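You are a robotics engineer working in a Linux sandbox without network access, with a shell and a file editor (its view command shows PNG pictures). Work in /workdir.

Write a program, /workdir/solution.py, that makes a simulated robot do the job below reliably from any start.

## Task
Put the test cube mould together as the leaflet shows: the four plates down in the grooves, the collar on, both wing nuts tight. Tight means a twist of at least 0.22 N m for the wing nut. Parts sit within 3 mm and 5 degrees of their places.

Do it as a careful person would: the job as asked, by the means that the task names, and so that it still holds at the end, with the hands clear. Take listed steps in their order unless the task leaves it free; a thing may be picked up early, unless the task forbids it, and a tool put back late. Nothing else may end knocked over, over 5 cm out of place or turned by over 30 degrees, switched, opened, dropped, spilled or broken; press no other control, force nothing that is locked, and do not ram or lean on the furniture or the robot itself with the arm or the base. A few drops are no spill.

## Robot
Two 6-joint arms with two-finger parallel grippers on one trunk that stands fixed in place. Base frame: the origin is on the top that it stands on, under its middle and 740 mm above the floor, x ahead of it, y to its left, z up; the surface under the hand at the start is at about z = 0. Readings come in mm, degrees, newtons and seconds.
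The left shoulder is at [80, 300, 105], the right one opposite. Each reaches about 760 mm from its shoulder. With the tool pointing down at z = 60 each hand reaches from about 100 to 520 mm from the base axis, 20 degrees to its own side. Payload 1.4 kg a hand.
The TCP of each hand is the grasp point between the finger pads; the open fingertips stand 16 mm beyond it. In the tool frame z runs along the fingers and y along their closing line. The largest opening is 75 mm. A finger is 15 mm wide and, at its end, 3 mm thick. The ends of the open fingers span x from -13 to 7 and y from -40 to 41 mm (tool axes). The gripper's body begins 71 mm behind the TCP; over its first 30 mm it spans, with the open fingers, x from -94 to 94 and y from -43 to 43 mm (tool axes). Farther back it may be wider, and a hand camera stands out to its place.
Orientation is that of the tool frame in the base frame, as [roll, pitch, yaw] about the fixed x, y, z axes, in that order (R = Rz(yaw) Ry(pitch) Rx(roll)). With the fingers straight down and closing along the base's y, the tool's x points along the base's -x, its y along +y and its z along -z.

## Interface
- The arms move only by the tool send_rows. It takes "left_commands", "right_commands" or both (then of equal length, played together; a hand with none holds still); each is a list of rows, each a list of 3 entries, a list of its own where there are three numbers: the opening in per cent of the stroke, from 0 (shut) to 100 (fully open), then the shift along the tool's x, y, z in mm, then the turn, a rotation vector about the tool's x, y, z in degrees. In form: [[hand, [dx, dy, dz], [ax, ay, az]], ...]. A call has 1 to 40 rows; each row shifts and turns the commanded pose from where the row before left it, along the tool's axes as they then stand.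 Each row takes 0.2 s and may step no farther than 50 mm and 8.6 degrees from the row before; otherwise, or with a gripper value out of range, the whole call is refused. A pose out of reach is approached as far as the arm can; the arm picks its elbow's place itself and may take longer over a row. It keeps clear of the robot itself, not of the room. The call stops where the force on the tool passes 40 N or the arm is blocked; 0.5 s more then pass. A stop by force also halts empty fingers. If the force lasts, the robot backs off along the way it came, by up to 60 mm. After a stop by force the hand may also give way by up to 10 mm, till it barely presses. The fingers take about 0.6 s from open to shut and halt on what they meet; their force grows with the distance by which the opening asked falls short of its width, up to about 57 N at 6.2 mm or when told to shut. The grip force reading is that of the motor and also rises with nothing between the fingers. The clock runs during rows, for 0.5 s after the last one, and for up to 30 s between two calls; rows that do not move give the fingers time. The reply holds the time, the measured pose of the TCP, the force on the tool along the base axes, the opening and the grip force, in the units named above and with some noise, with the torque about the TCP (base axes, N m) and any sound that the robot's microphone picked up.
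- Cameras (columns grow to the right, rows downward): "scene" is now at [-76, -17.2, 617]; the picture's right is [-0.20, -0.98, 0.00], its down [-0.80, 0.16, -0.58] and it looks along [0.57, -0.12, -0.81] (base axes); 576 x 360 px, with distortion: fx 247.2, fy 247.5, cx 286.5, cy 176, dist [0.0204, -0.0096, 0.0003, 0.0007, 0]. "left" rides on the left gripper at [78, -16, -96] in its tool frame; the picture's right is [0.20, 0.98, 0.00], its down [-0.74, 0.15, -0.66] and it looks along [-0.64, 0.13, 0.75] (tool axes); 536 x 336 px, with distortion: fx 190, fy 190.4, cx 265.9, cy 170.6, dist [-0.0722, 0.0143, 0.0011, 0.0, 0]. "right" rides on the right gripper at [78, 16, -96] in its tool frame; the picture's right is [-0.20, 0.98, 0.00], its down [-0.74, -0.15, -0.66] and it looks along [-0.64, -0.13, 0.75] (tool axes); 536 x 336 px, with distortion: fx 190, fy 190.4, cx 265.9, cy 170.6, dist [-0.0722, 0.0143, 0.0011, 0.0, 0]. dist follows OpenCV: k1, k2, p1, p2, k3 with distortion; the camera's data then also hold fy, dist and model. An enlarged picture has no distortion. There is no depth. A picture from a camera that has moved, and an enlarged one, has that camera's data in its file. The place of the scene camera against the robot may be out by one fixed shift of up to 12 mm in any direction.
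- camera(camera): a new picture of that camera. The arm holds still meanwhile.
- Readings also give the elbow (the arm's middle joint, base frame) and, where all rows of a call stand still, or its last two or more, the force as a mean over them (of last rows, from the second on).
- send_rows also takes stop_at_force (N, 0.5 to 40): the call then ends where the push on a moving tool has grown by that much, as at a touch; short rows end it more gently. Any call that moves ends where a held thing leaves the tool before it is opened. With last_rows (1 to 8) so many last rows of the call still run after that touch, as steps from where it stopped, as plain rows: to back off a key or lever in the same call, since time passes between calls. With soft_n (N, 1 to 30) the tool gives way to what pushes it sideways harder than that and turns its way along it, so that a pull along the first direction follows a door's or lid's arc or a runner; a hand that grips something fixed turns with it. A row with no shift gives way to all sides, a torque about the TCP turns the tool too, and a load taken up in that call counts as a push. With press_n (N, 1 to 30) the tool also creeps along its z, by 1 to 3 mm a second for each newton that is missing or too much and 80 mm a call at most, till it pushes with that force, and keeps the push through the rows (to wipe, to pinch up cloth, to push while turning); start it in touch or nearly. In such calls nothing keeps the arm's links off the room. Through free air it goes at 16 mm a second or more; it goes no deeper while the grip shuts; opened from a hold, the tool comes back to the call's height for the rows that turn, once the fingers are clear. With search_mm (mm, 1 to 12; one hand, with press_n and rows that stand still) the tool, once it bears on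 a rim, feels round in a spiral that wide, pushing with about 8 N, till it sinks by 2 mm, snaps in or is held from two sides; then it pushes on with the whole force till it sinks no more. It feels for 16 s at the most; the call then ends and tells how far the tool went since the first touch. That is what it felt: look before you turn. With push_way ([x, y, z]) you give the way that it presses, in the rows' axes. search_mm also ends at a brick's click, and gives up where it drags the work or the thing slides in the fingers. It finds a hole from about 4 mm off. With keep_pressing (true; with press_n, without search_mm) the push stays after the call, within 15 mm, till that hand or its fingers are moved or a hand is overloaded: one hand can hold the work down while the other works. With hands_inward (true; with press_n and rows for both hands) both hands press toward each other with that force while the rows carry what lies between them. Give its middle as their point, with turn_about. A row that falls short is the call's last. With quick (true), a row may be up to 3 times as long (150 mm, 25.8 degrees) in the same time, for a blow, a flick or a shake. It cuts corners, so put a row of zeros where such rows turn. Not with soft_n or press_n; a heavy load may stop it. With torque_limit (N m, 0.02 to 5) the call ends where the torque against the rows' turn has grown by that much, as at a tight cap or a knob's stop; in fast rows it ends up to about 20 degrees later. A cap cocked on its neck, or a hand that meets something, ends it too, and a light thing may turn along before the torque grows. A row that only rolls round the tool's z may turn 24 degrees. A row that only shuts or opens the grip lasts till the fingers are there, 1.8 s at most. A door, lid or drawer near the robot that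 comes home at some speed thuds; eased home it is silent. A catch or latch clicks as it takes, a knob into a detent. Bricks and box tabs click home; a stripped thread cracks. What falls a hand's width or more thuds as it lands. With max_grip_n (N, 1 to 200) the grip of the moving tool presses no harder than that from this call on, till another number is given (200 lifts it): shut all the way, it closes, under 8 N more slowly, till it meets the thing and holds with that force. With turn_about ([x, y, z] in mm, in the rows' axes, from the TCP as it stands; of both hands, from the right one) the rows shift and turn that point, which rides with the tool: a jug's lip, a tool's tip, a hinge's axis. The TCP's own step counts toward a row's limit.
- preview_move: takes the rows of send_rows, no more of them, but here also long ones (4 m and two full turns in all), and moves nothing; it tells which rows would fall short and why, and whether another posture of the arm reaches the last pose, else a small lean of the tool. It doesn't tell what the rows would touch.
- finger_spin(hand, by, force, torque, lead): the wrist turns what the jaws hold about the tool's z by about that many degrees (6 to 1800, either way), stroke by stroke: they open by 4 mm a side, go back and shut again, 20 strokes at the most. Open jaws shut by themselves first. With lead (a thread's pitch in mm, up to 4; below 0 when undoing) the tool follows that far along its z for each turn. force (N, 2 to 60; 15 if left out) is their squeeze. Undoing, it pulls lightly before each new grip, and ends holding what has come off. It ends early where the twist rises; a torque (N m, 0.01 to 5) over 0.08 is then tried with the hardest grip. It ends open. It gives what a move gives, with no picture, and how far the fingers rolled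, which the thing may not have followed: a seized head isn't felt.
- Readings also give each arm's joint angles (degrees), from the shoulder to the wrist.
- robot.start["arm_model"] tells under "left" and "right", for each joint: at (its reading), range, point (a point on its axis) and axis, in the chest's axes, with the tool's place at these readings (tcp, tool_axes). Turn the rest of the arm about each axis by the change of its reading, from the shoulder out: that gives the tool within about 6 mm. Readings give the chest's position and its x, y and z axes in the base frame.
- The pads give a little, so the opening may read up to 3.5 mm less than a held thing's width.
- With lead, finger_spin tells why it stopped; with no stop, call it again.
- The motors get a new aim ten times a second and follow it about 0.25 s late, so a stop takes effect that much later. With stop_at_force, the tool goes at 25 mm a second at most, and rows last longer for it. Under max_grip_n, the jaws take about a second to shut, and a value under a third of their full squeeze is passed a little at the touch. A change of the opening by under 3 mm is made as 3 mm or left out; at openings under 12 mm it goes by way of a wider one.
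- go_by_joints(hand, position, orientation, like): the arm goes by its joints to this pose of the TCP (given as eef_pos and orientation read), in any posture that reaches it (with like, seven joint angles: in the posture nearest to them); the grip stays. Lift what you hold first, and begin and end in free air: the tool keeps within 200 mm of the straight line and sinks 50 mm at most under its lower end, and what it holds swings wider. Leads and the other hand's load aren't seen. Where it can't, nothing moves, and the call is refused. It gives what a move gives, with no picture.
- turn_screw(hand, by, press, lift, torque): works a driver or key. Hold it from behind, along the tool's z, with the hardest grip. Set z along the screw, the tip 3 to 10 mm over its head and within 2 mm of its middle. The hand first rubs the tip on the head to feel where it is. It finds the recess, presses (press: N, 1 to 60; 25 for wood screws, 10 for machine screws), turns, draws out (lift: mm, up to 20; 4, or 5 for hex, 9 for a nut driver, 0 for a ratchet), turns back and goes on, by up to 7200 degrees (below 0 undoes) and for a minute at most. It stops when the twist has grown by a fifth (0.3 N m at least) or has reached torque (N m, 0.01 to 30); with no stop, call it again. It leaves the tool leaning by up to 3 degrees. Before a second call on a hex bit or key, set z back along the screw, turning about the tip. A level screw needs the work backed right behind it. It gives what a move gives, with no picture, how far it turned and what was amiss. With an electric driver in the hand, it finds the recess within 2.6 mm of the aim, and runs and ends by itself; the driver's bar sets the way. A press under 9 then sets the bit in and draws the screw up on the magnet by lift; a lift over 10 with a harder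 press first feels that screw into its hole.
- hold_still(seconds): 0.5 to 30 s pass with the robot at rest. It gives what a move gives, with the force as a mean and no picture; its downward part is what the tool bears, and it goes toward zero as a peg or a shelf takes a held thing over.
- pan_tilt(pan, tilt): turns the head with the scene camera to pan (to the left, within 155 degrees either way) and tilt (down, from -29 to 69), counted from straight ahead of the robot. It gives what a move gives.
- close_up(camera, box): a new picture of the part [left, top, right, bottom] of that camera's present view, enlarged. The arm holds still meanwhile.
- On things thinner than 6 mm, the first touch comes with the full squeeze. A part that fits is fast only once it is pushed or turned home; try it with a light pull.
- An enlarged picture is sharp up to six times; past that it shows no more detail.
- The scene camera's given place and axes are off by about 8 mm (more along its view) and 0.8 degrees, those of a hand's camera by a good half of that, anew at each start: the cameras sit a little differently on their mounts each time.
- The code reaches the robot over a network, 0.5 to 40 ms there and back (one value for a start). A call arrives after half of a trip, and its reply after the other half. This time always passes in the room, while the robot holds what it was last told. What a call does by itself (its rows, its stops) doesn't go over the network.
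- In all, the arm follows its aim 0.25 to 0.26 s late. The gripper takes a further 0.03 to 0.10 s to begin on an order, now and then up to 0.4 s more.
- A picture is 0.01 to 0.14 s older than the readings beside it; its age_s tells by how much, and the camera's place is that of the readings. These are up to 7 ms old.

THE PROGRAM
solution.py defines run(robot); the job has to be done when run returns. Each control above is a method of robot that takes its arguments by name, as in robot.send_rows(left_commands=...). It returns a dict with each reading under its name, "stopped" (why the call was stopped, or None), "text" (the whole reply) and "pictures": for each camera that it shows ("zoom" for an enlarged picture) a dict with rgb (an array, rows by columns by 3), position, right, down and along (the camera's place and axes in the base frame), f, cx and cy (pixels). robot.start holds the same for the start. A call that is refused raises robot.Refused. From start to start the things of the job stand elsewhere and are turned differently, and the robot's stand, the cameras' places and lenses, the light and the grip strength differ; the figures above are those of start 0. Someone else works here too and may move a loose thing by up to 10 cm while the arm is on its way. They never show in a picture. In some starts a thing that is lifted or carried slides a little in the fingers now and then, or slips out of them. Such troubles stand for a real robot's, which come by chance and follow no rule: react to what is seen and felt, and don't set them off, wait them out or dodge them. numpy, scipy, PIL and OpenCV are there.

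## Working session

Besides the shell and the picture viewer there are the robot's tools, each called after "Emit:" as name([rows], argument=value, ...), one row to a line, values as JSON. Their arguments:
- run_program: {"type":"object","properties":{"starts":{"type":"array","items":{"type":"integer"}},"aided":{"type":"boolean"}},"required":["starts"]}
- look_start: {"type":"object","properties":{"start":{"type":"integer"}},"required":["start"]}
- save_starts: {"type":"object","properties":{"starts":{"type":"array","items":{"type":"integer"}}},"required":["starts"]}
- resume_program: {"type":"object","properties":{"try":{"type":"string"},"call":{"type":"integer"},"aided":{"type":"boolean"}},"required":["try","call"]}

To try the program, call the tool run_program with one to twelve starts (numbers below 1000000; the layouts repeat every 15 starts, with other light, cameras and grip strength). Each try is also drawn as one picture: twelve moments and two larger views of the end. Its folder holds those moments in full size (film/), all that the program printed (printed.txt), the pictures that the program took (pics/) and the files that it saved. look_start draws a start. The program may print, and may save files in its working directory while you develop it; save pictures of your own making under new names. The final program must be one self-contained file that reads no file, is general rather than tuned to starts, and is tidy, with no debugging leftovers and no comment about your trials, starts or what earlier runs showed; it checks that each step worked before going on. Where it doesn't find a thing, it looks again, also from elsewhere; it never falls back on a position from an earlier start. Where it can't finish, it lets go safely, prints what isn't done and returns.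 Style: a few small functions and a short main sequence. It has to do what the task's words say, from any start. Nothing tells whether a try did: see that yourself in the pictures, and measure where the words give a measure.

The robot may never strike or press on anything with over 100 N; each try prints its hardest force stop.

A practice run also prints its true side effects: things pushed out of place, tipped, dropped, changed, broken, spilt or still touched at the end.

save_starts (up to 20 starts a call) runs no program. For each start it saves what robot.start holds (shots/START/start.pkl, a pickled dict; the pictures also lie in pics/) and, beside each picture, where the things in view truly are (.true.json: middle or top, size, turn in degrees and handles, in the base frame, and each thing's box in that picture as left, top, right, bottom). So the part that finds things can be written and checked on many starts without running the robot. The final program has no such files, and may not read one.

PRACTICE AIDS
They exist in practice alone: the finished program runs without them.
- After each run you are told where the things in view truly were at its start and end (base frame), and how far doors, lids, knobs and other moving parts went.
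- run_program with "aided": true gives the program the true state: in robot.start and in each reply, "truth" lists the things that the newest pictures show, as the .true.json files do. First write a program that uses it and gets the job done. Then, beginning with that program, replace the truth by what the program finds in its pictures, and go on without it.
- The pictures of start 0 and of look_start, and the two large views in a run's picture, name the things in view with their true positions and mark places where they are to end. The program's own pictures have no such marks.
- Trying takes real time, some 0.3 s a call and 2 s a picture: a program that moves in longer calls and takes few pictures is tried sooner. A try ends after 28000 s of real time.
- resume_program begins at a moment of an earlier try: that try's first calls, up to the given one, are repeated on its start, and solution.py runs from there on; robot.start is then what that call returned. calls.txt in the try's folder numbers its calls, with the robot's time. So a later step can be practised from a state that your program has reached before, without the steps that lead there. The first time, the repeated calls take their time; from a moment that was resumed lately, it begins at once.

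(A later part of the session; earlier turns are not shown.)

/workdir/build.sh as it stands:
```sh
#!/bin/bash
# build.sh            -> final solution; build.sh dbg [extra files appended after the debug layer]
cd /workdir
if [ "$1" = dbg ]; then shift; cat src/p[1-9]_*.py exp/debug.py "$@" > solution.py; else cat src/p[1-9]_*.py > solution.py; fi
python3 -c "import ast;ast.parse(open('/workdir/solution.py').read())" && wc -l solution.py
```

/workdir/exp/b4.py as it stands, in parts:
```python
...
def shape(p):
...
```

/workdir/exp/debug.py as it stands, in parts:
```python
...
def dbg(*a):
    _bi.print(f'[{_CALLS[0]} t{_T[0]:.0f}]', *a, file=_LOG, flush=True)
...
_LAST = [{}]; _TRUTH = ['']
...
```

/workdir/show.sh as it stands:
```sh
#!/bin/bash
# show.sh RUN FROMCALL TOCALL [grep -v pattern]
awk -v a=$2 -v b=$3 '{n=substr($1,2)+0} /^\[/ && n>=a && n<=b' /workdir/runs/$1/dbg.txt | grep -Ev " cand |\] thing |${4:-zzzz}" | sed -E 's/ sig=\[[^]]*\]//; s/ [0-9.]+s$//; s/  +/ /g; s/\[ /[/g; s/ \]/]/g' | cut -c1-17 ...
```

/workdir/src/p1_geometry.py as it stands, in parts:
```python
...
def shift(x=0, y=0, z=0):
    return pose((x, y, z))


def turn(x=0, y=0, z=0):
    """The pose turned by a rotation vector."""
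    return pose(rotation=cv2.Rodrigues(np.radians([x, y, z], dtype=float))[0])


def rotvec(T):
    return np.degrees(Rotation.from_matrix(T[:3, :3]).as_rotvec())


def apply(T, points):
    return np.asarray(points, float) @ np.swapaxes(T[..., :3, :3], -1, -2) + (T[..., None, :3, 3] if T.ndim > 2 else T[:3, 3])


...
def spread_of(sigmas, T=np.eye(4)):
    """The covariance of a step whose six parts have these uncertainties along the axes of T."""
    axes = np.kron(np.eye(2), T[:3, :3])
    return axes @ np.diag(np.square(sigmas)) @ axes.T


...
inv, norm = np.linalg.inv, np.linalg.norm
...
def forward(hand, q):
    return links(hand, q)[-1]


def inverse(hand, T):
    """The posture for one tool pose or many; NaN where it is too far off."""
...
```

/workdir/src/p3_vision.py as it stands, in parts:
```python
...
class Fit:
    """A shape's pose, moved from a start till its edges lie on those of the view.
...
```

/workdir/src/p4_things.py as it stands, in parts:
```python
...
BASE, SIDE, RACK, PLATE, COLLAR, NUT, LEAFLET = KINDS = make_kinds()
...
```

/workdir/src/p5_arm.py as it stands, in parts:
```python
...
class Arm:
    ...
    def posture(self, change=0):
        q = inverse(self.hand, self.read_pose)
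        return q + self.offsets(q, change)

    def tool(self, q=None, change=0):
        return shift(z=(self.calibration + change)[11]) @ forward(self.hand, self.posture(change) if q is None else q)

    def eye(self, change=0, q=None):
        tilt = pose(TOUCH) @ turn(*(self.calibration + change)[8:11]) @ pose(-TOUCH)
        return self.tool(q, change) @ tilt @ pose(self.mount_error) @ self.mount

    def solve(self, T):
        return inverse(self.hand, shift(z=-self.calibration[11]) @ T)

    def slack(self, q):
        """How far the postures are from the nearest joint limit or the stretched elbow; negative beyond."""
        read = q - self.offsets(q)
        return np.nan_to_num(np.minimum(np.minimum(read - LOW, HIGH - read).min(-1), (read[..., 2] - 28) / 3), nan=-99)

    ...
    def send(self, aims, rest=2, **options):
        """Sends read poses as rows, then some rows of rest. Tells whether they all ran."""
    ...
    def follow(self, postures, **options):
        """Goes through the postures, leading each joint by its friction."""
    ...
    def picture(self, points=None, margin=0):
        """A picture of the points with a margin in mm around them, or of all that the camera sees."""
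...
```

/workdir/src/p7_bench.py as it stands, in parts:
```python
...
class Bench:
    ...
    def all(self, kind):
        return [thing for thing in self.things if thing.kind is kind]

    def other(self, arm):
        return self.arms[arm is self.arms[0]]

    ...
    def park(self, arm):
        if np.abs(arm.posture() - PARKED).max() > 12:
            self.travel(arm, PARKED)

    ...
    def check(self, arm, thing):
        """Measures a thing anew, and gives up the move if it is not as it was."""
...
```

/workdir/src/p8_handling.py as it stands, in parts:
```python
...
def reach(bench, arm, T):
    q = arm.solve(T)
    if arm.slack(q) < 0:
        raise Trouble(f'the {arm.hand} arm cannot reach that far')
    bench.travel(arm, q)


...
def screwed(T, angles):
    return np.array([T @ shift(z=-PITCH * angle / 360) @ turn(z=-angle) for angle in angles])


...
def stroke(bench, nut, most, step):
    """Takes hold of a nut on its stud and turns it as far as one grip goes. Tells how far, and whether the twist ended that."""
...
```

```bash
cd /workdir; grep -E "SCREW|NUT|WORK|SIGHT|DEPTH|TROUBLE|STOPPED|text|HOME|held" runs/021_start4/dbg.txt | cut -c1-200
```

```text
[587 t1345] held moved [ 1.8  0.1  1.2  1.4  1.4 -1.6] w 37.6
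[593 t1362] held moved [ 0.3 -0.2 -0.1 -2.3 -1.7  1.9] w 37.6
[597 t1367] held moved [-0.3  0.3 -0.3 -0.1 -0.5  0.6] w 37.6
[597 t1367] SIGHT [-0.1 -0.3  3.5  0.9  0.3 -0.4] ekf [ 0.   2.6  4.4  0.8 -0.1 -0. ]
[600 t1378] WORK nut to -6 False z=[4.  3.9] first=[ 1.  -1.4  4.  -0.6 -0.   0.3] last=[ 1.2 -1.4  3.9 -1.1 -0.4  0. ]
[601 t1378] held moved [ 0.1  0.  -0.1  0.4 -2.3  0. ] w 37.6
[601 t1378] SIGHT [-0.  -0.1  3.8  1.  -0.4  0.3] ekf [-0.2  2.8  5.   0.9 -0.8  0.6]
[601 t1378] DEPTH [ 0.5 -1.   0.2  1.  -0.4  0.3]
[611 t1411] NUT -120 gap 7.50 off [-0.   0.   1.4  0.4 -0.2 -1.3] [('fill', 68.0, -85.0), ('wing', 97.0, 94.0)]
[615 t1422] SCREW left (204.0,139.4,85.1|0.5,0.0,94.4) want 180.0 step 7.5 -> 179.2 False twist 0.04 -> 0.08 dz 0.6 w 37.6 F=[ 1.9 -0.2  0.6]
[622 t1438] NUT -120 gap 6.88 off [-0.1  0.   1.4 -0.4  0.2 -0.1] [('fill', 68.0, -85.0), ('wing', 97.0, -85.0)]
[626 t1449] SCREW left (204.0,139.4,84.4|-0.5,-0.0,-84.8) want 180.0 step 7.5 -> 178.9 False twist -0.02 -> 0.1 dz 0.3 w 37.6 F=[ 1.8 -0.1  1.1]
[633 t1464] NUT -120 gap 6.26 off [-0.1  0.   1.3  0.4 -0.2  0.4] [('fill', 68.0, -85.0), ('wing', 96.0, 96.0)]
[637 t1475] SCREW left (204.0,139.4,83.8|0.5,0.0,96.6) want 180.0 step 7.5 -> 178.7 False twist -0.07 -> 0.08 dz 0.1 w 37.6 F=[-0.8  0.3  3.1]
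[644 t1491] NUT -120 gap 5.64 off [-0.   0.   1.4 -0.4  0.1  0.1] [('fill', 68.0, -85.0), ('wing', 96.0, -83.0)]
[648 t1502] SCREW left (203.9,139.3,83.1|-0.5,-0.0,-82.0) want 180.0 step 7.5 -> 179.3 False twist -0.02 -> 0.07 dz -0.2 w 37.6 F=[-2.3  2.7  1.4]
[655 t1517] NUT -120 gap 5.01 off [-0.2 -0.   1.4  0.3 -0.1 -0.2] [('fill', 68.0, -85.0), ('wing', 95.0, 98.0)]
[659 t1528] SCREW left (203.9,139.3,82.5|0.5,0.0,98.5) want 180.0 step 7.5 -> 179.1 False twist -0.04 -> 0.06 dz -0.1 w 37.6 F=[ 0.4 -1.3  3.4]
[666 t1544] NUT -120 gap 4.39 off [ 0.   0.   1.2 -0.3  0.2 -0.1] [('fill', 68.0, -85.0), ('wing', 94.0, -81.0)]
[671 t1555] SCREW left (203.9,139.3,81.8|-0.5,-0.0,-80.7) want 180.0 step 7.5 -> 179.0 False twist -0.06 -> 0.09 dz -0.1 w 37.6 F=[ 0.7 -0.5  0.9]
[678 t1571] NUT -120 gap 3.77 off [ 0.   0.3  1.7  0.6 -0.3  0.5] [('fill', 68.0, -85.0), ('wing', 94.0, 100.0)]
[682 t1583] SCREW left (203.9,139.3,81.2|0.5,0.0,100.9) want 195.0 step 7.5 -> 193.7 False twist -0.04 -> 0.1 dz 2.0 w 37.6 F=[ 0.4 -1.3  1.5]
[689 t1599] NUT -120 gap 3.10 off [-0.1  0.1  1.3 -0.4  0.1 -0. ] [('fill', 68.0, -85.0), ('wing', 93.0, -94.0)]
[694 t1611] SCREW left (203.8,139.3,80.5|-0.5,-0.2,-92.9) want 172.5 step 7.5 -> 171.5 False twist 0.02 -> 0.1 dz -0.0 w 37.6 F=[ 0.2 -0.5  2.2]
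[701 t1626] NUT -120 gap 2.50 off [-0.1 -0.1  1.1  0.2 -0.1  0. ] [('fill', 68.0, -85.0), ('wing', 93.0, 95.0)]
[705 t1637] SCREW left (203.8,139.3,79.8|0.5,0.1,95.6) want 180.0 step 7.5 -> 179.1 False twist 0.03 -> 0.08 dz 0.2 w 37.6 F=[ 0.8 -1.   1. ]
[712 t1652] NUT -120 gap 1.88 off [ 0.2  0.1  1.1 -0.2  0.1  0. ] [('fill', 68.0, -85.0), ('wing', 92.0, -84.0)]
[716 t1663] SCREW left (203.8,139.3,79.2|-0.5,-0.1,-83.4) want 180.0 step 7.5 -> 178.7 False twist -0.08 -> 0.08 dz 0.1 w 37.6 F=[ 0.5 -1.   4.2]
[723 t1679] NUT -120 gap 1.26 off [-0.  -0.2  1.2  0.2 -0.2  0.5] [('fill', 68.0, -85.0), ('wing', 91.0, 98.0)]
[730 t1694] SCREW left (203.7,139.3,78.6|0.5,0.1,98.4) want 180.0 step 7.5 -> 179.2 False twist 0.06 -> 0.1 dz 0.2 w 37.6 F=[0.3 0.6 0.8]
[737 t1709] NUT -120 gap 0.64 off [ 0.1  0.   1.1 -0.2  0.1  0. ] [('fill', 68.0, -85.0), ('wing', 91.0, -81.0)]
[741 t1718] SCREW left (203.7,139.3,77.9|-0.5,-0.1,-80.7) want 125.9736258801512 step 7.5 -> 125.3 False twist 0.01 -> 0.07 dz 0.2 w 37.6 F=[ 2.3 -1.8  2.1]
[743 t1722] HOME nut
[757 t1745] held moved [ 0.  -0.1  0.5  0.7 -1.4  2. ] w 37.6
[763 t1758] held moved [ 0.2  0.1 -0.  -5.6  4.4 -4.8] w 37.6
[766 t1761] held moved [-0.1  0.1  0.1 -1.  -0.9 -0.4] w 37.6
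[766 t1761] SIGHT [-0.6 -2.4  4.9 -1.  -0.6  0.9] ekf [ 0.1 -0.3  3.9 -1.  -0.3  0.7]
[769 t1772] WORK nut to -6 False z=[3.5 3. ] first=[-1.4 -1.8  3.5 -1.   0.4  0.1] last=[ 0.7 -3.1  3.  -1.5 -0.1 -0.2]
[770 t1772] held moved [ 0.7  0.   0.8  5.3 -1.6  2.4] w 37.6
[770 t1772] SIGHT [ 0.2 -3.4  2.3 -3.5 -0.  -6.4] ekf [ 0.2 -1.4  0.7 -3.   0.3 -6.3]
[770 t1772] DEPTH [ 0.2  0.2  1.9 -3.5 -0.  -6.4]
[780 t1806] NUT 120 gap 7.50 off [ 0.2 -0.6  1.4 -1.2  0.  -0.9] [('fill', 68.0, -85.0), ('wing', 90.0, 153.0), ('wing', 98.0, -51.0)]
[784 t1818] SCREW right (225.3,-99.7,85.2|-0.4,0.2,-50.3) want 202.5 step 7.5 -> 201.7 False twist 0.04 -> 0.11 dz -1.0 w 14.5 F=[2.4 1.2 2.8]
[791 t1832] NUT 120 gap 6.80 off [-0.3  0.4  1.3  1.1  0.1 -1.2] [('fill', 68.0, -85.0), ('wing', 90.0, 153.0), ('wing', 97.0, 108.0)]
[795 t1843] SCREW right (225.3,-99.6,84.5|0.5,-0.0,106.8) want 180.0 step 7.5 -> 179.3 False twist 0.05 -> 0.1 dz -0.2 w 14.8 F=[3.2 1.3 0.3]
[802 t1858] NUT 120 gap 6.18 off [ 0.3 -0.5  1.2 -0.7 -0.1  0.2] [('fill', 68.0, -85.0), ('wing', 90.0, 153.0), ('wing', 96.0, -71.0)]
[806 t1869] SCREW right (225.4,-99.6,83.8|-0.5,0.0,-72.3) want 180.0 step 7.5 -> 179.3 False twist 0.01 -> 0.01 dz -0.6 w 14.8 F=[0.4 0.2 2.8]
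[813 t1884] NUT 120 gap 5.55 off [-0.4  0.4  1.1  0.8  0.1  0.6] [('fill', 68.0, -85.0), ('wing', 90.0, 153.0), ('wing', 96.0, 110.0)]
[817 t1894] SCREW right (225.5,-99.5,83.2|0.5,-0.0,109.1) want 180.0 step 7.5 -> 179.1 False twist -0.05 -> 0.09 dz -0.6 w 14.8 F=[2.7 1.1 3.5]
[824 t1909] NUT 120 gap 4.93 off [ 0.3 -0.4  1.2 -0.8 -0.1  1.5] [('fill', 68.0, -85.0), ('wing', 90.0, 153.0), ('wing', 95.0, -68.0)]
[828 t1920] SCREW right (225.5,-99.5,82.5|-0.5,0.1,-68.5) want 180.0 step 7.5 -> 179.1 False twist 0.01 -> 0.09 dz -0.3 w 14.5 F=[2.5 0.  3. ]
[835 t1934] NUT 120 gap 4.31 off [-0.2  0.5  1.4  0.7  0.2  0.5] [('fill', 68.0, -85.0), ('wing', 90.0, 153.0), ('wing', 94.0, 114.0)]
[839 t1946] SCREW right (225.5,-99.5,81.9|0.5,-0.1,112.9) want 180.0 step 7.5 -> 179.2 False twist -0.03 -> 0.05 dz -0.7 w 14.5 F=[3.  2.6 1.2]
[846 t1960] NUT 120 gap 3.69 off [ 0.2 -0.4  1.3 -0.6 -0.1  0.4] [('fill', 68.0, -85.0), ('wing', 90.0, 153.0), ('wing', 94.0, -65.0)]
[850 t1971] SCREW right (225.5,-99.4,81.2|-0.5,0.1,-65.8) want 180.0 step 7.5 -> 179.2 False twist -0.05 -> 0.07 dz -0.6 w 14.8 F=[1.8 1.5 4.6]
[857 t1985] NUT 120 gap 3.07 off [-0.2  0.4  1.2  0.5  0.1  0.6] [('fill', 68.0, -85.0), ('wing', 90.0, 153.0), ('wing', 93.0, 116.0)]
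[862 t1998] SCREW right (225.6,-99.4,80.6|0.5,-0.1,115.6) want 187.5 step 7.5 -> 186.7 False twist -0.03 -> 0.07 dz -0.9 w 14.8 F=[1.7 0.4 3.7]
[869 t2012] NUT 120 gap 2.42 off [ 0.3 -0.5  1.  -0.7 -0.1  0.2] [('fill', 68.0, -85.0), ('wing', 90.0, 153.0), ('wing', 92.0, -70.0)]
[873 t2023] SCREW right (225.6,-99.4,79.9|-0.5,0.0,-70.9) want 180.0 step 7.5 -> 179.2 False twist -0.02 -> 0.08 dz -0.6 w 14.8 F=[1.3 1.6 2.8]
[880 t2038] NUT 120 gap 1.80 off [-0.2  0.5  1.   0.7  0.   1.4] [('fill', 68.0, -85.0), ('wing', 90.0, 153.0), ('wing', 92.0, 113.0)]
[886 t2051] SCREW right (225.6,-99.4,79.3|0.5,-0.1,111.4) want 180.0 step 7.5 -> 179.4 False twist 0.03 -> 0.08 dz -0.6 w 14.8 F=[3.  0.6 2.5]
[893 t2066] NUT 120 gap 1.17 off [ 0.  -0.4  1.1 -0.6 -0.1  1.2] [('fill', 68.0, -85.0), ('wing', 90.0, 153.0), ('wing', 91.0, -66.0)]
[899 t2079] SCREW right (225.6,-99.4,78.6|-0.4,0.1,-66.8) want 180.0 step 7.5 -> 179.3 False twist -0.07 -> 0.09 dz -0.8 w 14.7 F=[2.7 1.6 4.8]
[906 t2093] NUT 120 gap 0.55 off [0.  0.5 0.8 0.5 0.  1.2] [('fill', 68.0, -85.0), ('wing', 90.0, 153.0), ('wing', 91.0, 115.0)]
[912 t2104] SCREW right (225.6,-99.3,78.0|0.4,-0.1,115.1) want 101.1192271043159 step 7.5 -> 100.4 False twist -0.04 -> 0.07 dz -1.2 w 14.5 F=[3.8 4.3 2.6]
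[914 t2108] HOME nut
[918 t2114] NUT 120 gap 0.20 off [-0.4 -0.2  1.2 -0.3  0.   2. ] [('fill', 68.0, -85.0), ('wing', 90.0, 153.0), ('wing', 90.0, 16.0)]
[924 t2128] SCREW right (225.6,-99.3,77.6|0.0,0.4,16.7) want 60 step 2 -> 59.6 False twist 0.01 -> 0.05 dz -0.4 w 37.6 F=[-3.9 -4.3 -4.6]
[933 t2156] NUT -120 gap 0.20 off [-0.2 -0.1  1.  -0.4 -0.2  0. ] [('fill', 68.0, -86.0), ('wing', 90.0, 153.0), ('wing', 90.0, -44.0)]
[940 t2172] SCREW left (203.7,139.7,77.4|0.3,-0.3,154.1) want 60.0 step 2 -> 58.8 False twist 0.0 -> 0.11 dz 0.6 w 37.6 F=[ 1.5 -2.4  0.1]
[947 t2188] NUT -120 gap -0.00 off [-0.  -0.1  1.2  0.2 -0.2  0. ] [('fill', 68.0, -85.0), ('wing', 90.0, 94.0), ('wing', 90.0, -44.0)]
[953 t2202] STOPPED send_rows stopped in row 14 (left hand): the torque grew by the amount asked; the commanded pose is now the measured one
[953 t2202] SCREW left (203.7,139.7,77.2|0.4,0.1,95.3) want 60 step 2 -> 23.4 True twist -0.03 -> 0.01 dz -0.0 w 37.6 F=[0.  0.6 0.7]
[962 t2226] NUT 120 gap -0.00 off [-0.2 -0.3  0.7 -0.3 -0.1 -0.4] [('fill', 68.0, -85.0), ('wing', 90.0, 72.0), ('wing', 90.0, -44.0)]
[969 t2241] STOPPED send_rows stopped in row 15 (right hand): the torque grew by the amount asked; the commanded pose is now the measured one
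[969 t2241] SCREW right (225.7,-99.3,77.4|-0.4,0.2,-43.2) want 60 step 2 -> 25.7 True twist 0.04 -> -0.02 dz 0.1 w 37.6 F=[ 0.2 -0.8 -0.5]
[978 t2264] NUT -120 gap -0.08 off [ 0.  -0.1  1.2  0.3 -0.   0.9] [('fill', 68.0, -85.0), ('wing', 90.0, 72.0), ('wing', 90.0, -69.0)]
[982 t2270] STOPPED send_rows stopped in row 4 (left hand): the torque grew by the amount asked; the commanded pose is now the measured one
[982 t2270] SCREW left (203.7,139.7,77.1|0.4,0.2,72.8) want 60 step 2 -> 2.0 True twist 0.0 -> -0.06 dz -0.1 w 37.6 F=[ 0.7 -0.5 -0.5]
[991 t2294] NUT 120 gap -0.09 off [-0.1 -0.2  0.6 -0.4  0.   0.4] [('fill', 68.0, -85.0), ('wing', 90.0, 70.0), ('wing', 90.0, -69.0)]
[998 t2304] STOPPED send_rows stopped in row 4 (right hand): the torque grew by the amount asked; the commanded pose is now the measured one
[998 t2304] SCREW right (225.7,-99.3,77.3|-0.4,0.1,-68.6) want 60 step 2 -> 4.0 True twist 0.05 -> -0.06 dz -0.6 w 37.6 F=[-3.3 -4.3 -0.2]
```

View /workdir/runs/021_start4/film.png

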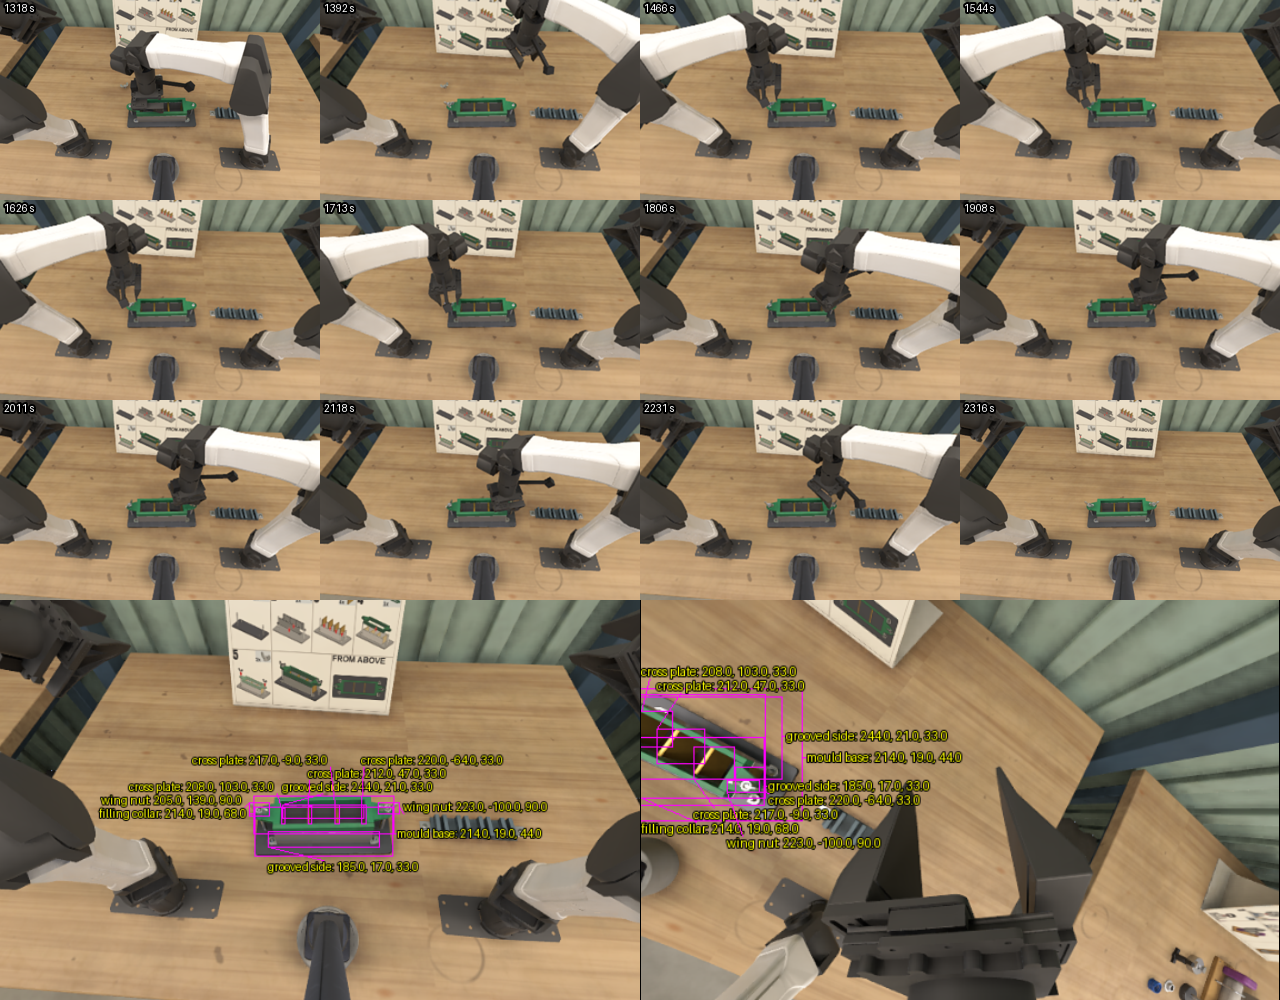

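```bash
cd /workdir && ls runs/021_start4/states | tail -12; tail -3 runs/021_start4/calls.txt; grep -n "" runs/021_start4/calls.txt | sed -n '1,3p'; ./show.sh 021_start4 572 603 'held|settle' | cut -c1-200;  ./show.sh 021_start4 745 771 'held|settle' | cut -c1-200
```

```text
0841_nut1.pkl
0852_nut1.pkl
0864_nut1.pkl
0875_nut1.pkl
0888_nut1.pkl
0901_nut1.pkl
0914_tighten0.pkl
0926_tighten0.pkl
0942_tighten0.pkl
0955_tighten0.pkl
0971_tighten0.pkl
0984_tighten0.pkl
999 2305.2 s send_rows
1000 2307.2 s send_rows
1001 2315.7 s send_rows
1:1 0.7 s go_by_joints
2:2 9.3 s send_rows
3:3 10.0 s send_rows
[572 t1320] grip right 57 -> 57.0 force 0.0
[574 t1329] swing right n=2 to [54.2 46.6 48.7 76.6 129.3 77.4] miss [0.2 -0.2 -0. -0.1 -0. -0.3]
[575 t1329] fit#167 nut sc=0.75 su=3 (423.8,37.8,5.8|90.2,-0.5,-116.2) d=[0.6 -1.9 -2. -0.2 -0.4 -0.1]
[576 t1332] swing right n=2 to [54.1 45.8 61.6 64.5 129.3 77.3] miss [0.1 0.5 -0.7 0.6 0.1 0.]
[577 t1332] fit#168 nut sc=0.69 su=1 (422.8,39.9,8.0|90.1,-0.1,-116.0) d=[-0.5 0.5 0.6 0.2 -0.1 0.1]
[578 t1334] line right {'stop_at_force': 25} miss [0.6 0.9 -0.9 0.1 -0.1 -0.1] F=[4.3 6.7 0.5] w=57.0 
[579 t1335] line right miss [-1. -0.9 -0.8 0. 0.1 0.] F=[2. 3. -1.5] w=57.0 
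[580 t1336] line right miss [0.5 1. 1.1 0.4 -0.1 -0.1] F=[-2.3 -2.9 -1.7] w=57.0 
[581 t1337] line right miss [1. 1.6 2.2 0.3 -0.2 0.] F=[-2.2 -4.4 -0.2] w=57.0 
[582 t1338] line right miss [-0. 0.7 0.9 0.1 -0.1 0.] F=[0.5 1. 1.4] w=57.0 
[583 t1340] line right {'stop_at_force': 22} miss [-0.5 0.1 0.2 -0.1 -0.1 -0.1] F=[-0.6 -0.8 1.6] w=57.0 
[584 t1342] line right miss [-0.6 -0.5 0.1 -0.2 0. 0.] F=[-0.7 -2.2 0.8] w=57.0 
[585 t1343] grip right 0 -> 37.6 force 58.2
[586 t1345] line right miss [-0.3 -1.3 -3.3 -0.6 0.1 -0.] F=[0.1 0.8 -3.] w=37.6 
[587 t1345] fit#169 nut sc=0.57 su=22 (422.7,38.4,32.5|88.4,-2.7,-115.6) d=[-0.5 0.4 -2.2 -1.2 2.2 0.3]
[587 t1345] fit#170 nut sc=0.60 su=5 (418.9,41.0,32.9|84.0,6.5,-116.3) d=[-4.2 2.9 -0.9 9. 2.1 -0.]
[589 t1360] swing right n=3 to [92.6 36.8 65.9 76.7 138.3 -90.5] miss [0.1 -0.9 1.5 -0.8 0.7 -0.1]
[590 t1360] fit#171 mould sc=0.80 su=7 (213.3,21.1,1.6|-0.6,0.6,-84.8) d=[-0.4 0.9 1.8 0.6 0.2 0.2]
[591 t1362] swing right n=1 to [92.6 37.7 75.8 65.8 138.3 -90.6] miss [-0. 0.1 -0. -0. 0.1 0.1]
[592 t1362] fit#172 mould sc=0.79 su=4 (213.8,19.7,-0.3|-0.4,0.1,-84.8) d=[-0.2 -0.2 -0.1 0.2 -0.1 0.1]
[593 t1362] fit#173 nut sc=0.59 su=2 (203.3,138.1,97.6|1.5,0.3,92.0) d=[-0.1 0.2 0.3 -0.2 1.7 -3.]
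[593 t1362] fit#174 nut sc=0.59 su=2 (202.9,137.6,100.7|1.5,-0.6,93.9) d=[-0.4 -0.5 3.4 0.7 1.8 -1.1]
[594 t1364] line right {'stop_at_force': 25} miss [1.4 -0.7 1.7 0. -0.8 -0.3] F=[-0.6 4.8 0.9] w=37.6 
[595 t1366] line right miss [0.5 1.5 1.1 -0. -0.2 0.3] F=[-1.7 5.5 1.9] w=37.6 
[596 t1367] line right miss [-1.1 1.5 0.4 -0.2 0.3 0.5] F=[3.4 -4.6 -1.3] w=37.6 
[597 t1367] fit#175 nut sc=0.60 su=2 (201.4,139.2,88.2|1.2,-0.1,95.0) d=[-0.4 -0.3 0. 0.3 0.6 -0.5]
[597 t1367] fit#176 nut sc=0.61 su=1 (201.3,138.9,89.4|1.0,0.0,95.0) d=[-0.6 -0.5 1.3 0.3 0.4 -0.6]
[597 t1367] fit#177 mould sc=0.79 su=7 (211.8,20.3,-0.1|-0.4,0.3,-84.6) d=[-2.2 0.2 0.1 0.4 -0.1 0.3]
[597 t1367] SIGHT [-0.1 -0.3 3.5 0.9 0.3 -0.4] ekf [0. 2.6 4.4 0.8 -0.1 -0.]
[598 t1369] line right miss [1.2 1.7 1.2 0.2 -0.5 0.1] F=[0.1 7.7 1.4] w=37.6 
[599 t1370] line right miss [1.1 1.1 1. 0.1 -0.6 0.3] F=[1.3 9.7 1.6] w=37.6 
[600 t1378] WORK nut to -6 False z=[4. 3.9] first=[1. -1.4 4. -0.6 -0. 0.3] last=[1.2 -1.4 3.9 -1.1 -0.4 0.]
[601 t1378] fit#178 nut sc=0.60 su=2 (201.3,139.0,88.8|1.4,-0.8,95.7) d=[-0.1 -0. 0.2 -0. 2.3 0.3]
[601 t1378] fit#179 nut sc=0.61 su=1 (201.0,138.7,90.3|1.2,-0.9,95.7) d=[-0.4 -0.4 1.7 0.2 2.1 0.3]
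[601 t1378] fit#180 mould sc=0.78 su=7 (211.8,20.0,0.2|-0.4,0.4,-84.6) d=[-2.2 -0.1 0.4 0.4 0. 0.3]
[601 t1378] SIGHT [-0. -0.1 3.8 1. -0.4 0.3] ekf [-0.2 2.8 5. 0.9 -0.8 0.6]
[601 t1378] DEPTH [0.5 -1. 0.2 1. -0.4 0.3]
[602 t1380] grip right 57 -> 56.7 force 0.1
[603 t1383] line right miss [-2.1 -3.8 -5.8 -0.8 1.5 -0.3] F=[0.5 1.1 -3.3] w=56.7 
[746 t1733] swing left n=2 to [5.1 31.6 78.1 86.6 74.8 30.5] miss [-0.2 -0.5 0.3 -0.1 0.3 -0.4]
[747 t1733] fit#206 nut sc=0.75 su=6 (338.1,197.2,5.5|91.4,-1.7,119.0) d=[-3. 1.2 -1.9 -0.7 0.5 0.4]
[748 t1735] swing left n=1 to [5.5 39. 80.1 82.8 75.7 31.5] miss [0. 0.2 -0.1 0.2 0.1 -0.2]
[749 t1735] fit#207 nut sc=0.76 su=8 (340.4,194.8,5.8|91.0,-1.2,118.7) d=[-0.5 -1.2 -0.8 -0.1 0.1 -0.1]
[750 t1736] line left {'stop_at_force': 25} miss [-0. 0.2 0.1 -0. 0.1 -0.1] F=[-1. 0.1 3.] w=56.7 
[751 t1738] line left {'stop_at_force': 22} miss [-1.1 -0.3 1.1 0. 0.4 -0.2] F=[-0.9 1.5 4.3] w=56.7 
[752 t1739] line left miss [-1.2 -0.1 1.2 -0.1 0.4 0.1] F=[5. 0.4 5.8] w=56.7 
[753 t1740] line left miss [-1.1 -0.1 0.9 -0.1 0.4 0.1] F=[-1.7 1.4 4.] w=56.7 
[754 t1742] line left miss [-1.1 -0.1 1.9 -0.2 0.4 0.1] F=[-0.9 0. 5.5] w=56.7 
[755 t1743] grip left 0 -> 37.6 force 58.3
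[756 t1745] line left miss [1.5 0.1 -4.2 0.3 -0.1 -0.2] F=[1.8 0.7 -3.7] w=37.6 
[757 t1745] fit#208 nut sc=0.63 su=4 (343.3,196.8,27.9|87.9,1.3,117.2) d=[-0.2 -0.1 -0.5 -0.6 -2. -1.5]
[757 t1745] fit#209 nut sc=0.64 su=1 (343.5,196.9,26.2|87.5,-1.7,118.1) d=[-0.1 0.1 -2.2 2.2 -0.9 -0.6]
[759 t1755] swing left n=1 to [49.3 20.3 82.3 58.8 29.5 -67.3] miss [-0. 0. 0.7 -1.3 0.6 0.4]
[760 t1755] fit#210 mould sc=0.87 su=5 (211.3,18.1,0.7|-0.6,-0.3,-85.3) d=[-2.4 -1.3 1.2 -0.2 0.1 -0.4]
[761 t1758] swing left n=1 to [49.3 21.2 92.5 47.7 29.5 -67.3] miss [-0.1 0.1 -0.4 0. -0.1 0.2]
[762 t1758] fit#211 mould sc=0.84 su=5 (215.1,20.5,-0.7|-0.2,0.0,-84.8) d=[1.2 0.8 -0.2 0.2 -0.2 0.1]
[763 t1758] fit#212 nut sc=0.77 su=10 (225.1,-99.1,99.3|4.3,1.4,-32.8) d=[0.4 0.3 -0.3 4.6 -1.5 7.1]
[763 t1758] fit#213 nut sc=0.78 su=2 (225.7,-98.1,99.3|4.4,1.3,-32.4) d=[0.9 1.2 -0.3 4.7 -1.7 7.5]
[764 t1760] line left {'stop_at_force': 25} miss [0.4 -0.7 2.4 0. -0.2 0.] F=[-5.1 2.6 -1.3] w=37.6 
[765 t1761] line left miss [0.7 -0.9 -0.4 -0.3 -0.3 -0.3] F=[-1.7 1.2 2.1] w=37.6 
[766 t1761] fit#214 nut sc=0.76 su=1 (225.1,-100.0,87.6|-1.4,-0.0,-39.2) d=[-0. -0.2 0.1 -0.6 0.6 1.1]
[766 t1761] fit#215 nut sc=0.79 su=1 (223.2,-101.9,87.9|-2.3,0.7,-39.3) d=[-1.6 -2. 0.3 -0.9 1.8 0.9]
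[766 t1761] fit#216 mould sc=0.78 su=6 (216.0,21.1,-1.0|-0.6,0.1,-85.1) d=[2.3 1.4 -0.5 0.2 0.2 -0.3]
[766 t1761] SIGHT [-0.6 -2.4 4.9 -1. -0.6 0.9] ekf [0.1 -0.3 3.9 -1. -0.3 0.7]
[767 t1763] line left miss [-1.1 -0.4 3. -0.3 0.7 0.2] F=[-5.9 3.6 -0.5] w=37.6 
[768 t1764] line left miss [-2. -0.3 0.5 -0.5 0.9 0.1] F=[5. -0.3 5.1] w=37.6 
[769 t1772] WORK nut to -6 False z=[3.5 3.] first=[-1.4 -1.8 3.5 -1. 0.4 0.1] last=[0.7 -3.1 3. -1.5 -0.1 -0.2]
[770 t1772] fit#217 nut sc=0.73 su=6 (224.4,-100.9,84.4|-3.4,0.3,-46.2) d=[-0.5 -0.3 -0.9 -1.2 1. -5.8]
[770 t1772] fit#218 nut sc=0.76 su=2 (222.6,-102.4,84.7|-1.6,1.9,-43.6) d=[-2.4 -2.3 -0.6 1.2 1. -3.2]
[770 t1772] fit#219 mould sc=0.81 su=5 (215.2,21.9,-1.0|-0.3,0.4,-84.8) d=[1.3 1.9 -0.6 0.5 -0.1 0.]
[770 t1772] SIGHT [0.2 -3.4 2.3 -3.5 -0. -6.4] ekf [0.2 -1.4 0.7 -3. 0.3 -6.3]
[770 t1772] DEPTH [0.2 0.2 1.9 -3.5 -0. -6.4]
[771 t1775] grip left 57 -> 56.7 force 0.1
```

```bash
cd /workdir && cat > exp/xb1.py <<'EOF'
class Done(Exception): pass
_resume0 = _resume
RESUME = None
def _resume(robot, path):
    t = robot.start['time']
    _resume0(robot, '/workdir/runs/015_start4/states/0571_nut2.pkl' if t < 1500 else '/workdir/runs/021_start4/states/0914_tighten0.pkl')
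def ft(arm): return f"F={np.array(_LAST[0][arm.hand + '_ft_force'])} T={_LAST[0][arm.hand + '_ft_torque']} w={arm.width}"
def bring(bench, fitting, seats):
    log = []
    mould = bench.mould
    for arm in bench.arms[::-1]:
        bench.park(bench.other(arm))
        T = max((mould.level @ shift(z=115) @ turn(z=a) @ turn(y=180) for a in range(0, 360, 30)), key=lambda T: arm.slack(arm.solve(T)))
        reach(bench, arm, T)
        bench.check(arm, mould)
        q0 = inverse(arm.hand, arm.aim)
        for j in range(6):
            amp = (.9, .9, .9, 1.6, 1.8, 2.)[j]
            steps = np.r_[np.linspace(0, 1, 4)[1:], np.linspace(1, -1, 9)[1:], np.linspace(-1, 1, 9)[1:], 0] * amp
            if arm is bench.arms[0]: steps = steps[::2]
            for s in steps:
                q = q0 + s * np.eye(6)[j]
                arm.send([forward(arm.hand, q)], 3)
                view = bench.view(arm, apply(mould.T, mould.shape.points), 10)
                fit = Fit(view, mould.shape, [], mould.T, mould.T, spread_of((4, 4, 4, 1.5, 1.5, 1.5)), (6, 4, 3, 2, 1.5, 1.5))
                log.append(dict(hand=arm.hand, j=j, cmd=q, read=inverse(arm.hand, arm.read_pose), model=arm.posture(), tool=arm.tool(), true=mould.T @ inv(fit.T) @ arm.tool(),
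                                info=fit.information, about=mould.middle, seen=fit.T, mould=mould.T, cal=arm.calibration.copy(), F=_LAST[0][arm.hand + '_ft_force'], M=_LAST[0][arm.hand + '_ft_torque'], score=fit.score))
                _pickle.dump(log, open('play.pkl', 'wb'))
    raise Done()
_screw1 = screw
def screw(arm, T, angle, step, limit):
    if not _OVER[0]: return _screw1(arm, T, angle, step, limit)
    start = arm.tool()
    for a in np.arange(3, 61, 3):
        arm.follow(arm.solve(screwed(T, [a - 1.5, a]) @ inv(T) @ start), rest=3)
        turned = (-rotvec(inv(T) @ arm.tool() @ inv(start) @ T)[2] + 45) % 360 - 45
        arm.picture()
        dbg(f'X a={a} turned {turned:.1f}', ft(arm), _TRUTH[0])
        if abs(arm.twist) > 1.6: break
    arm.follow(arm.solve(screwed(T, [turned - 8]) @ inv(T) @ start))
    _OVER[0] += 1
    return turned, True
_OVER = [0]
def tighten(bench):
    nuts = sorted(bench.all(NUT), key=lambda n: -n.place[0, 3])
    for nut in nuts: stroke(bench, nut, 50, 2)
    _OVER[0] = 1
    for nut in nuts[::-1]: stroke(bench, nut, 60, 2)
    raise Done()
EOF
./build.sh dbg exp/xb1.py
```

```text
1792 solution.py
```

Emit:
resume_program(try="015_start4", call=571)

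```text
start 4: the program ran to its end; ended at 1597 s after 366 calls; force stops 0; side effects: none; picture: runs/022_start4/film.png
truly, at the start (base frame, mm): mould base middle [214.0, 20.0, 44.0], turned -86.0 degrees; grooved side middle [365.0, 277.0, 25.0], turned -1.0 degrees; grooved side middle [216.0, 352.0, 25.0], turned -93.0 degrees; cross plate middle [235.0, -224.0, 29.0], turned -90.0 degrees; cross plate middle [235.0, -268.0, 29.0], turned -90.0 degrees; cross plate middle [235.0, -312.0, 29.0], turned -90.0 degrees; cross plate middle [235.0, -356.0, 29.0], turned -90.0 degrees; filling collar middle [439.0, -203.0, 10.0], turned -73.0 degrees; wing nut middle [413.0, 43.0, 8.0], turned -116.0 degrees; wing nut middle [353.0, 200.0, 8.0], turned 118.0 degrees; leaflet middle [664.0, 71.0, 133.0], turned -92.0 degrees
truly, at the end (base frame, mm): mould base middle [215.0, 20.0, 44.0], turned -86.0 degrees; grooved side middle [244.0, 22.0, 33.0], turned -86.0 degrees; grooved side middle [185.0, 17.0, 33.0], turned 94.0 degrees; cross plate middle [213.0, 48.0, 33.0], turned -85.0 degrees; cross plate middle [221.0, -64.0, 33.0], turned -85.0 degrees; cross plate middle [209.0, 103.0, 33.0], turned -85.0 degrees; cross plate middle [217.0, -8.0, 33.0], turned -84.0 degrees; filling collar middle [214.0, 20.0, 68.0], turned -85.0 degrees; wing nut middle [413.0, 43.0, 8.0], turned -116.0 degrees; wing nut middle [353.0, 200.0, 8.0], turned 118.0 degrees; leaflet middle [664.0, 71.0, 133.0], turned -92.0 degrees
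<run_path>.Done
```

Emit:
resume_program(try="021_start4", call=914, aided=true)

```text
start 4: the program ran to its end; ended at 2285 s after 128 calls; force stops 0; side effects: none; picture: runs/023_start4/film.png
truly, at the start (base frame, mm): mould base middle [214.0, 20.0, 44.0], turned -86.0 degrees; grooved side middle [365.0, 277.0, 25.0], turned -1.0 degrees; grooved side middle [216.0, 352.0, 25.0], turned -93.0 degrees; cross plate middle [235.0, -224.0, 29.0], turned -90.0 degrees; cross plate middle [235.0, -268.0, 29.0], turned -90.0 degrees; cross plate middle [235.0, -312.0, 29.0], turned -90.0 degrees; cross plate middle [235.0, -356.0, 29.0], turned -90.0 degrees; filling collar middle [439.0, -203.0, 10.0], turned -73.0 degrees; wing nut middle [413.0, 43.0, 8.0], turned -116.0 degrees; wing nut middle [353.0, 200.0, 8.0], turned 118.0 degrees; leaflet middle [664.0, 71.0, 133.0], turned -92.0 degrees
truly, at the end (base frame, mm): mould base middle [214.0, 19.0, 44.0], turned -86.0 degrees; grooved side middle [244.0, 21.0, 33.0], turned -86.0 degrees; grooved side middle [185.0, 17.0, 33.0], turned 94.0 degrees; cross plate middle [212.0, 47.0, 33.0], turned -85.0 degrees; cross plate middle [220.0, -64.0, 33.0], turned -85.0 degrees; cross plate middle [208.0, 103.0, 33.0], turned -85.0 degrees; cross plate middle [217.0, -9.0, 33.0], turned -85.0 degrees; filling collar middle [214.0, 19.0, 68.0], turned -86.0 degrees; wing nut middle [206.0, 139.0, 90.0], turned 56.0 degrees; wing nut middle [223.0, -100.0, 90.0], turned -81.0 degrees
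<run_path>.Done
```

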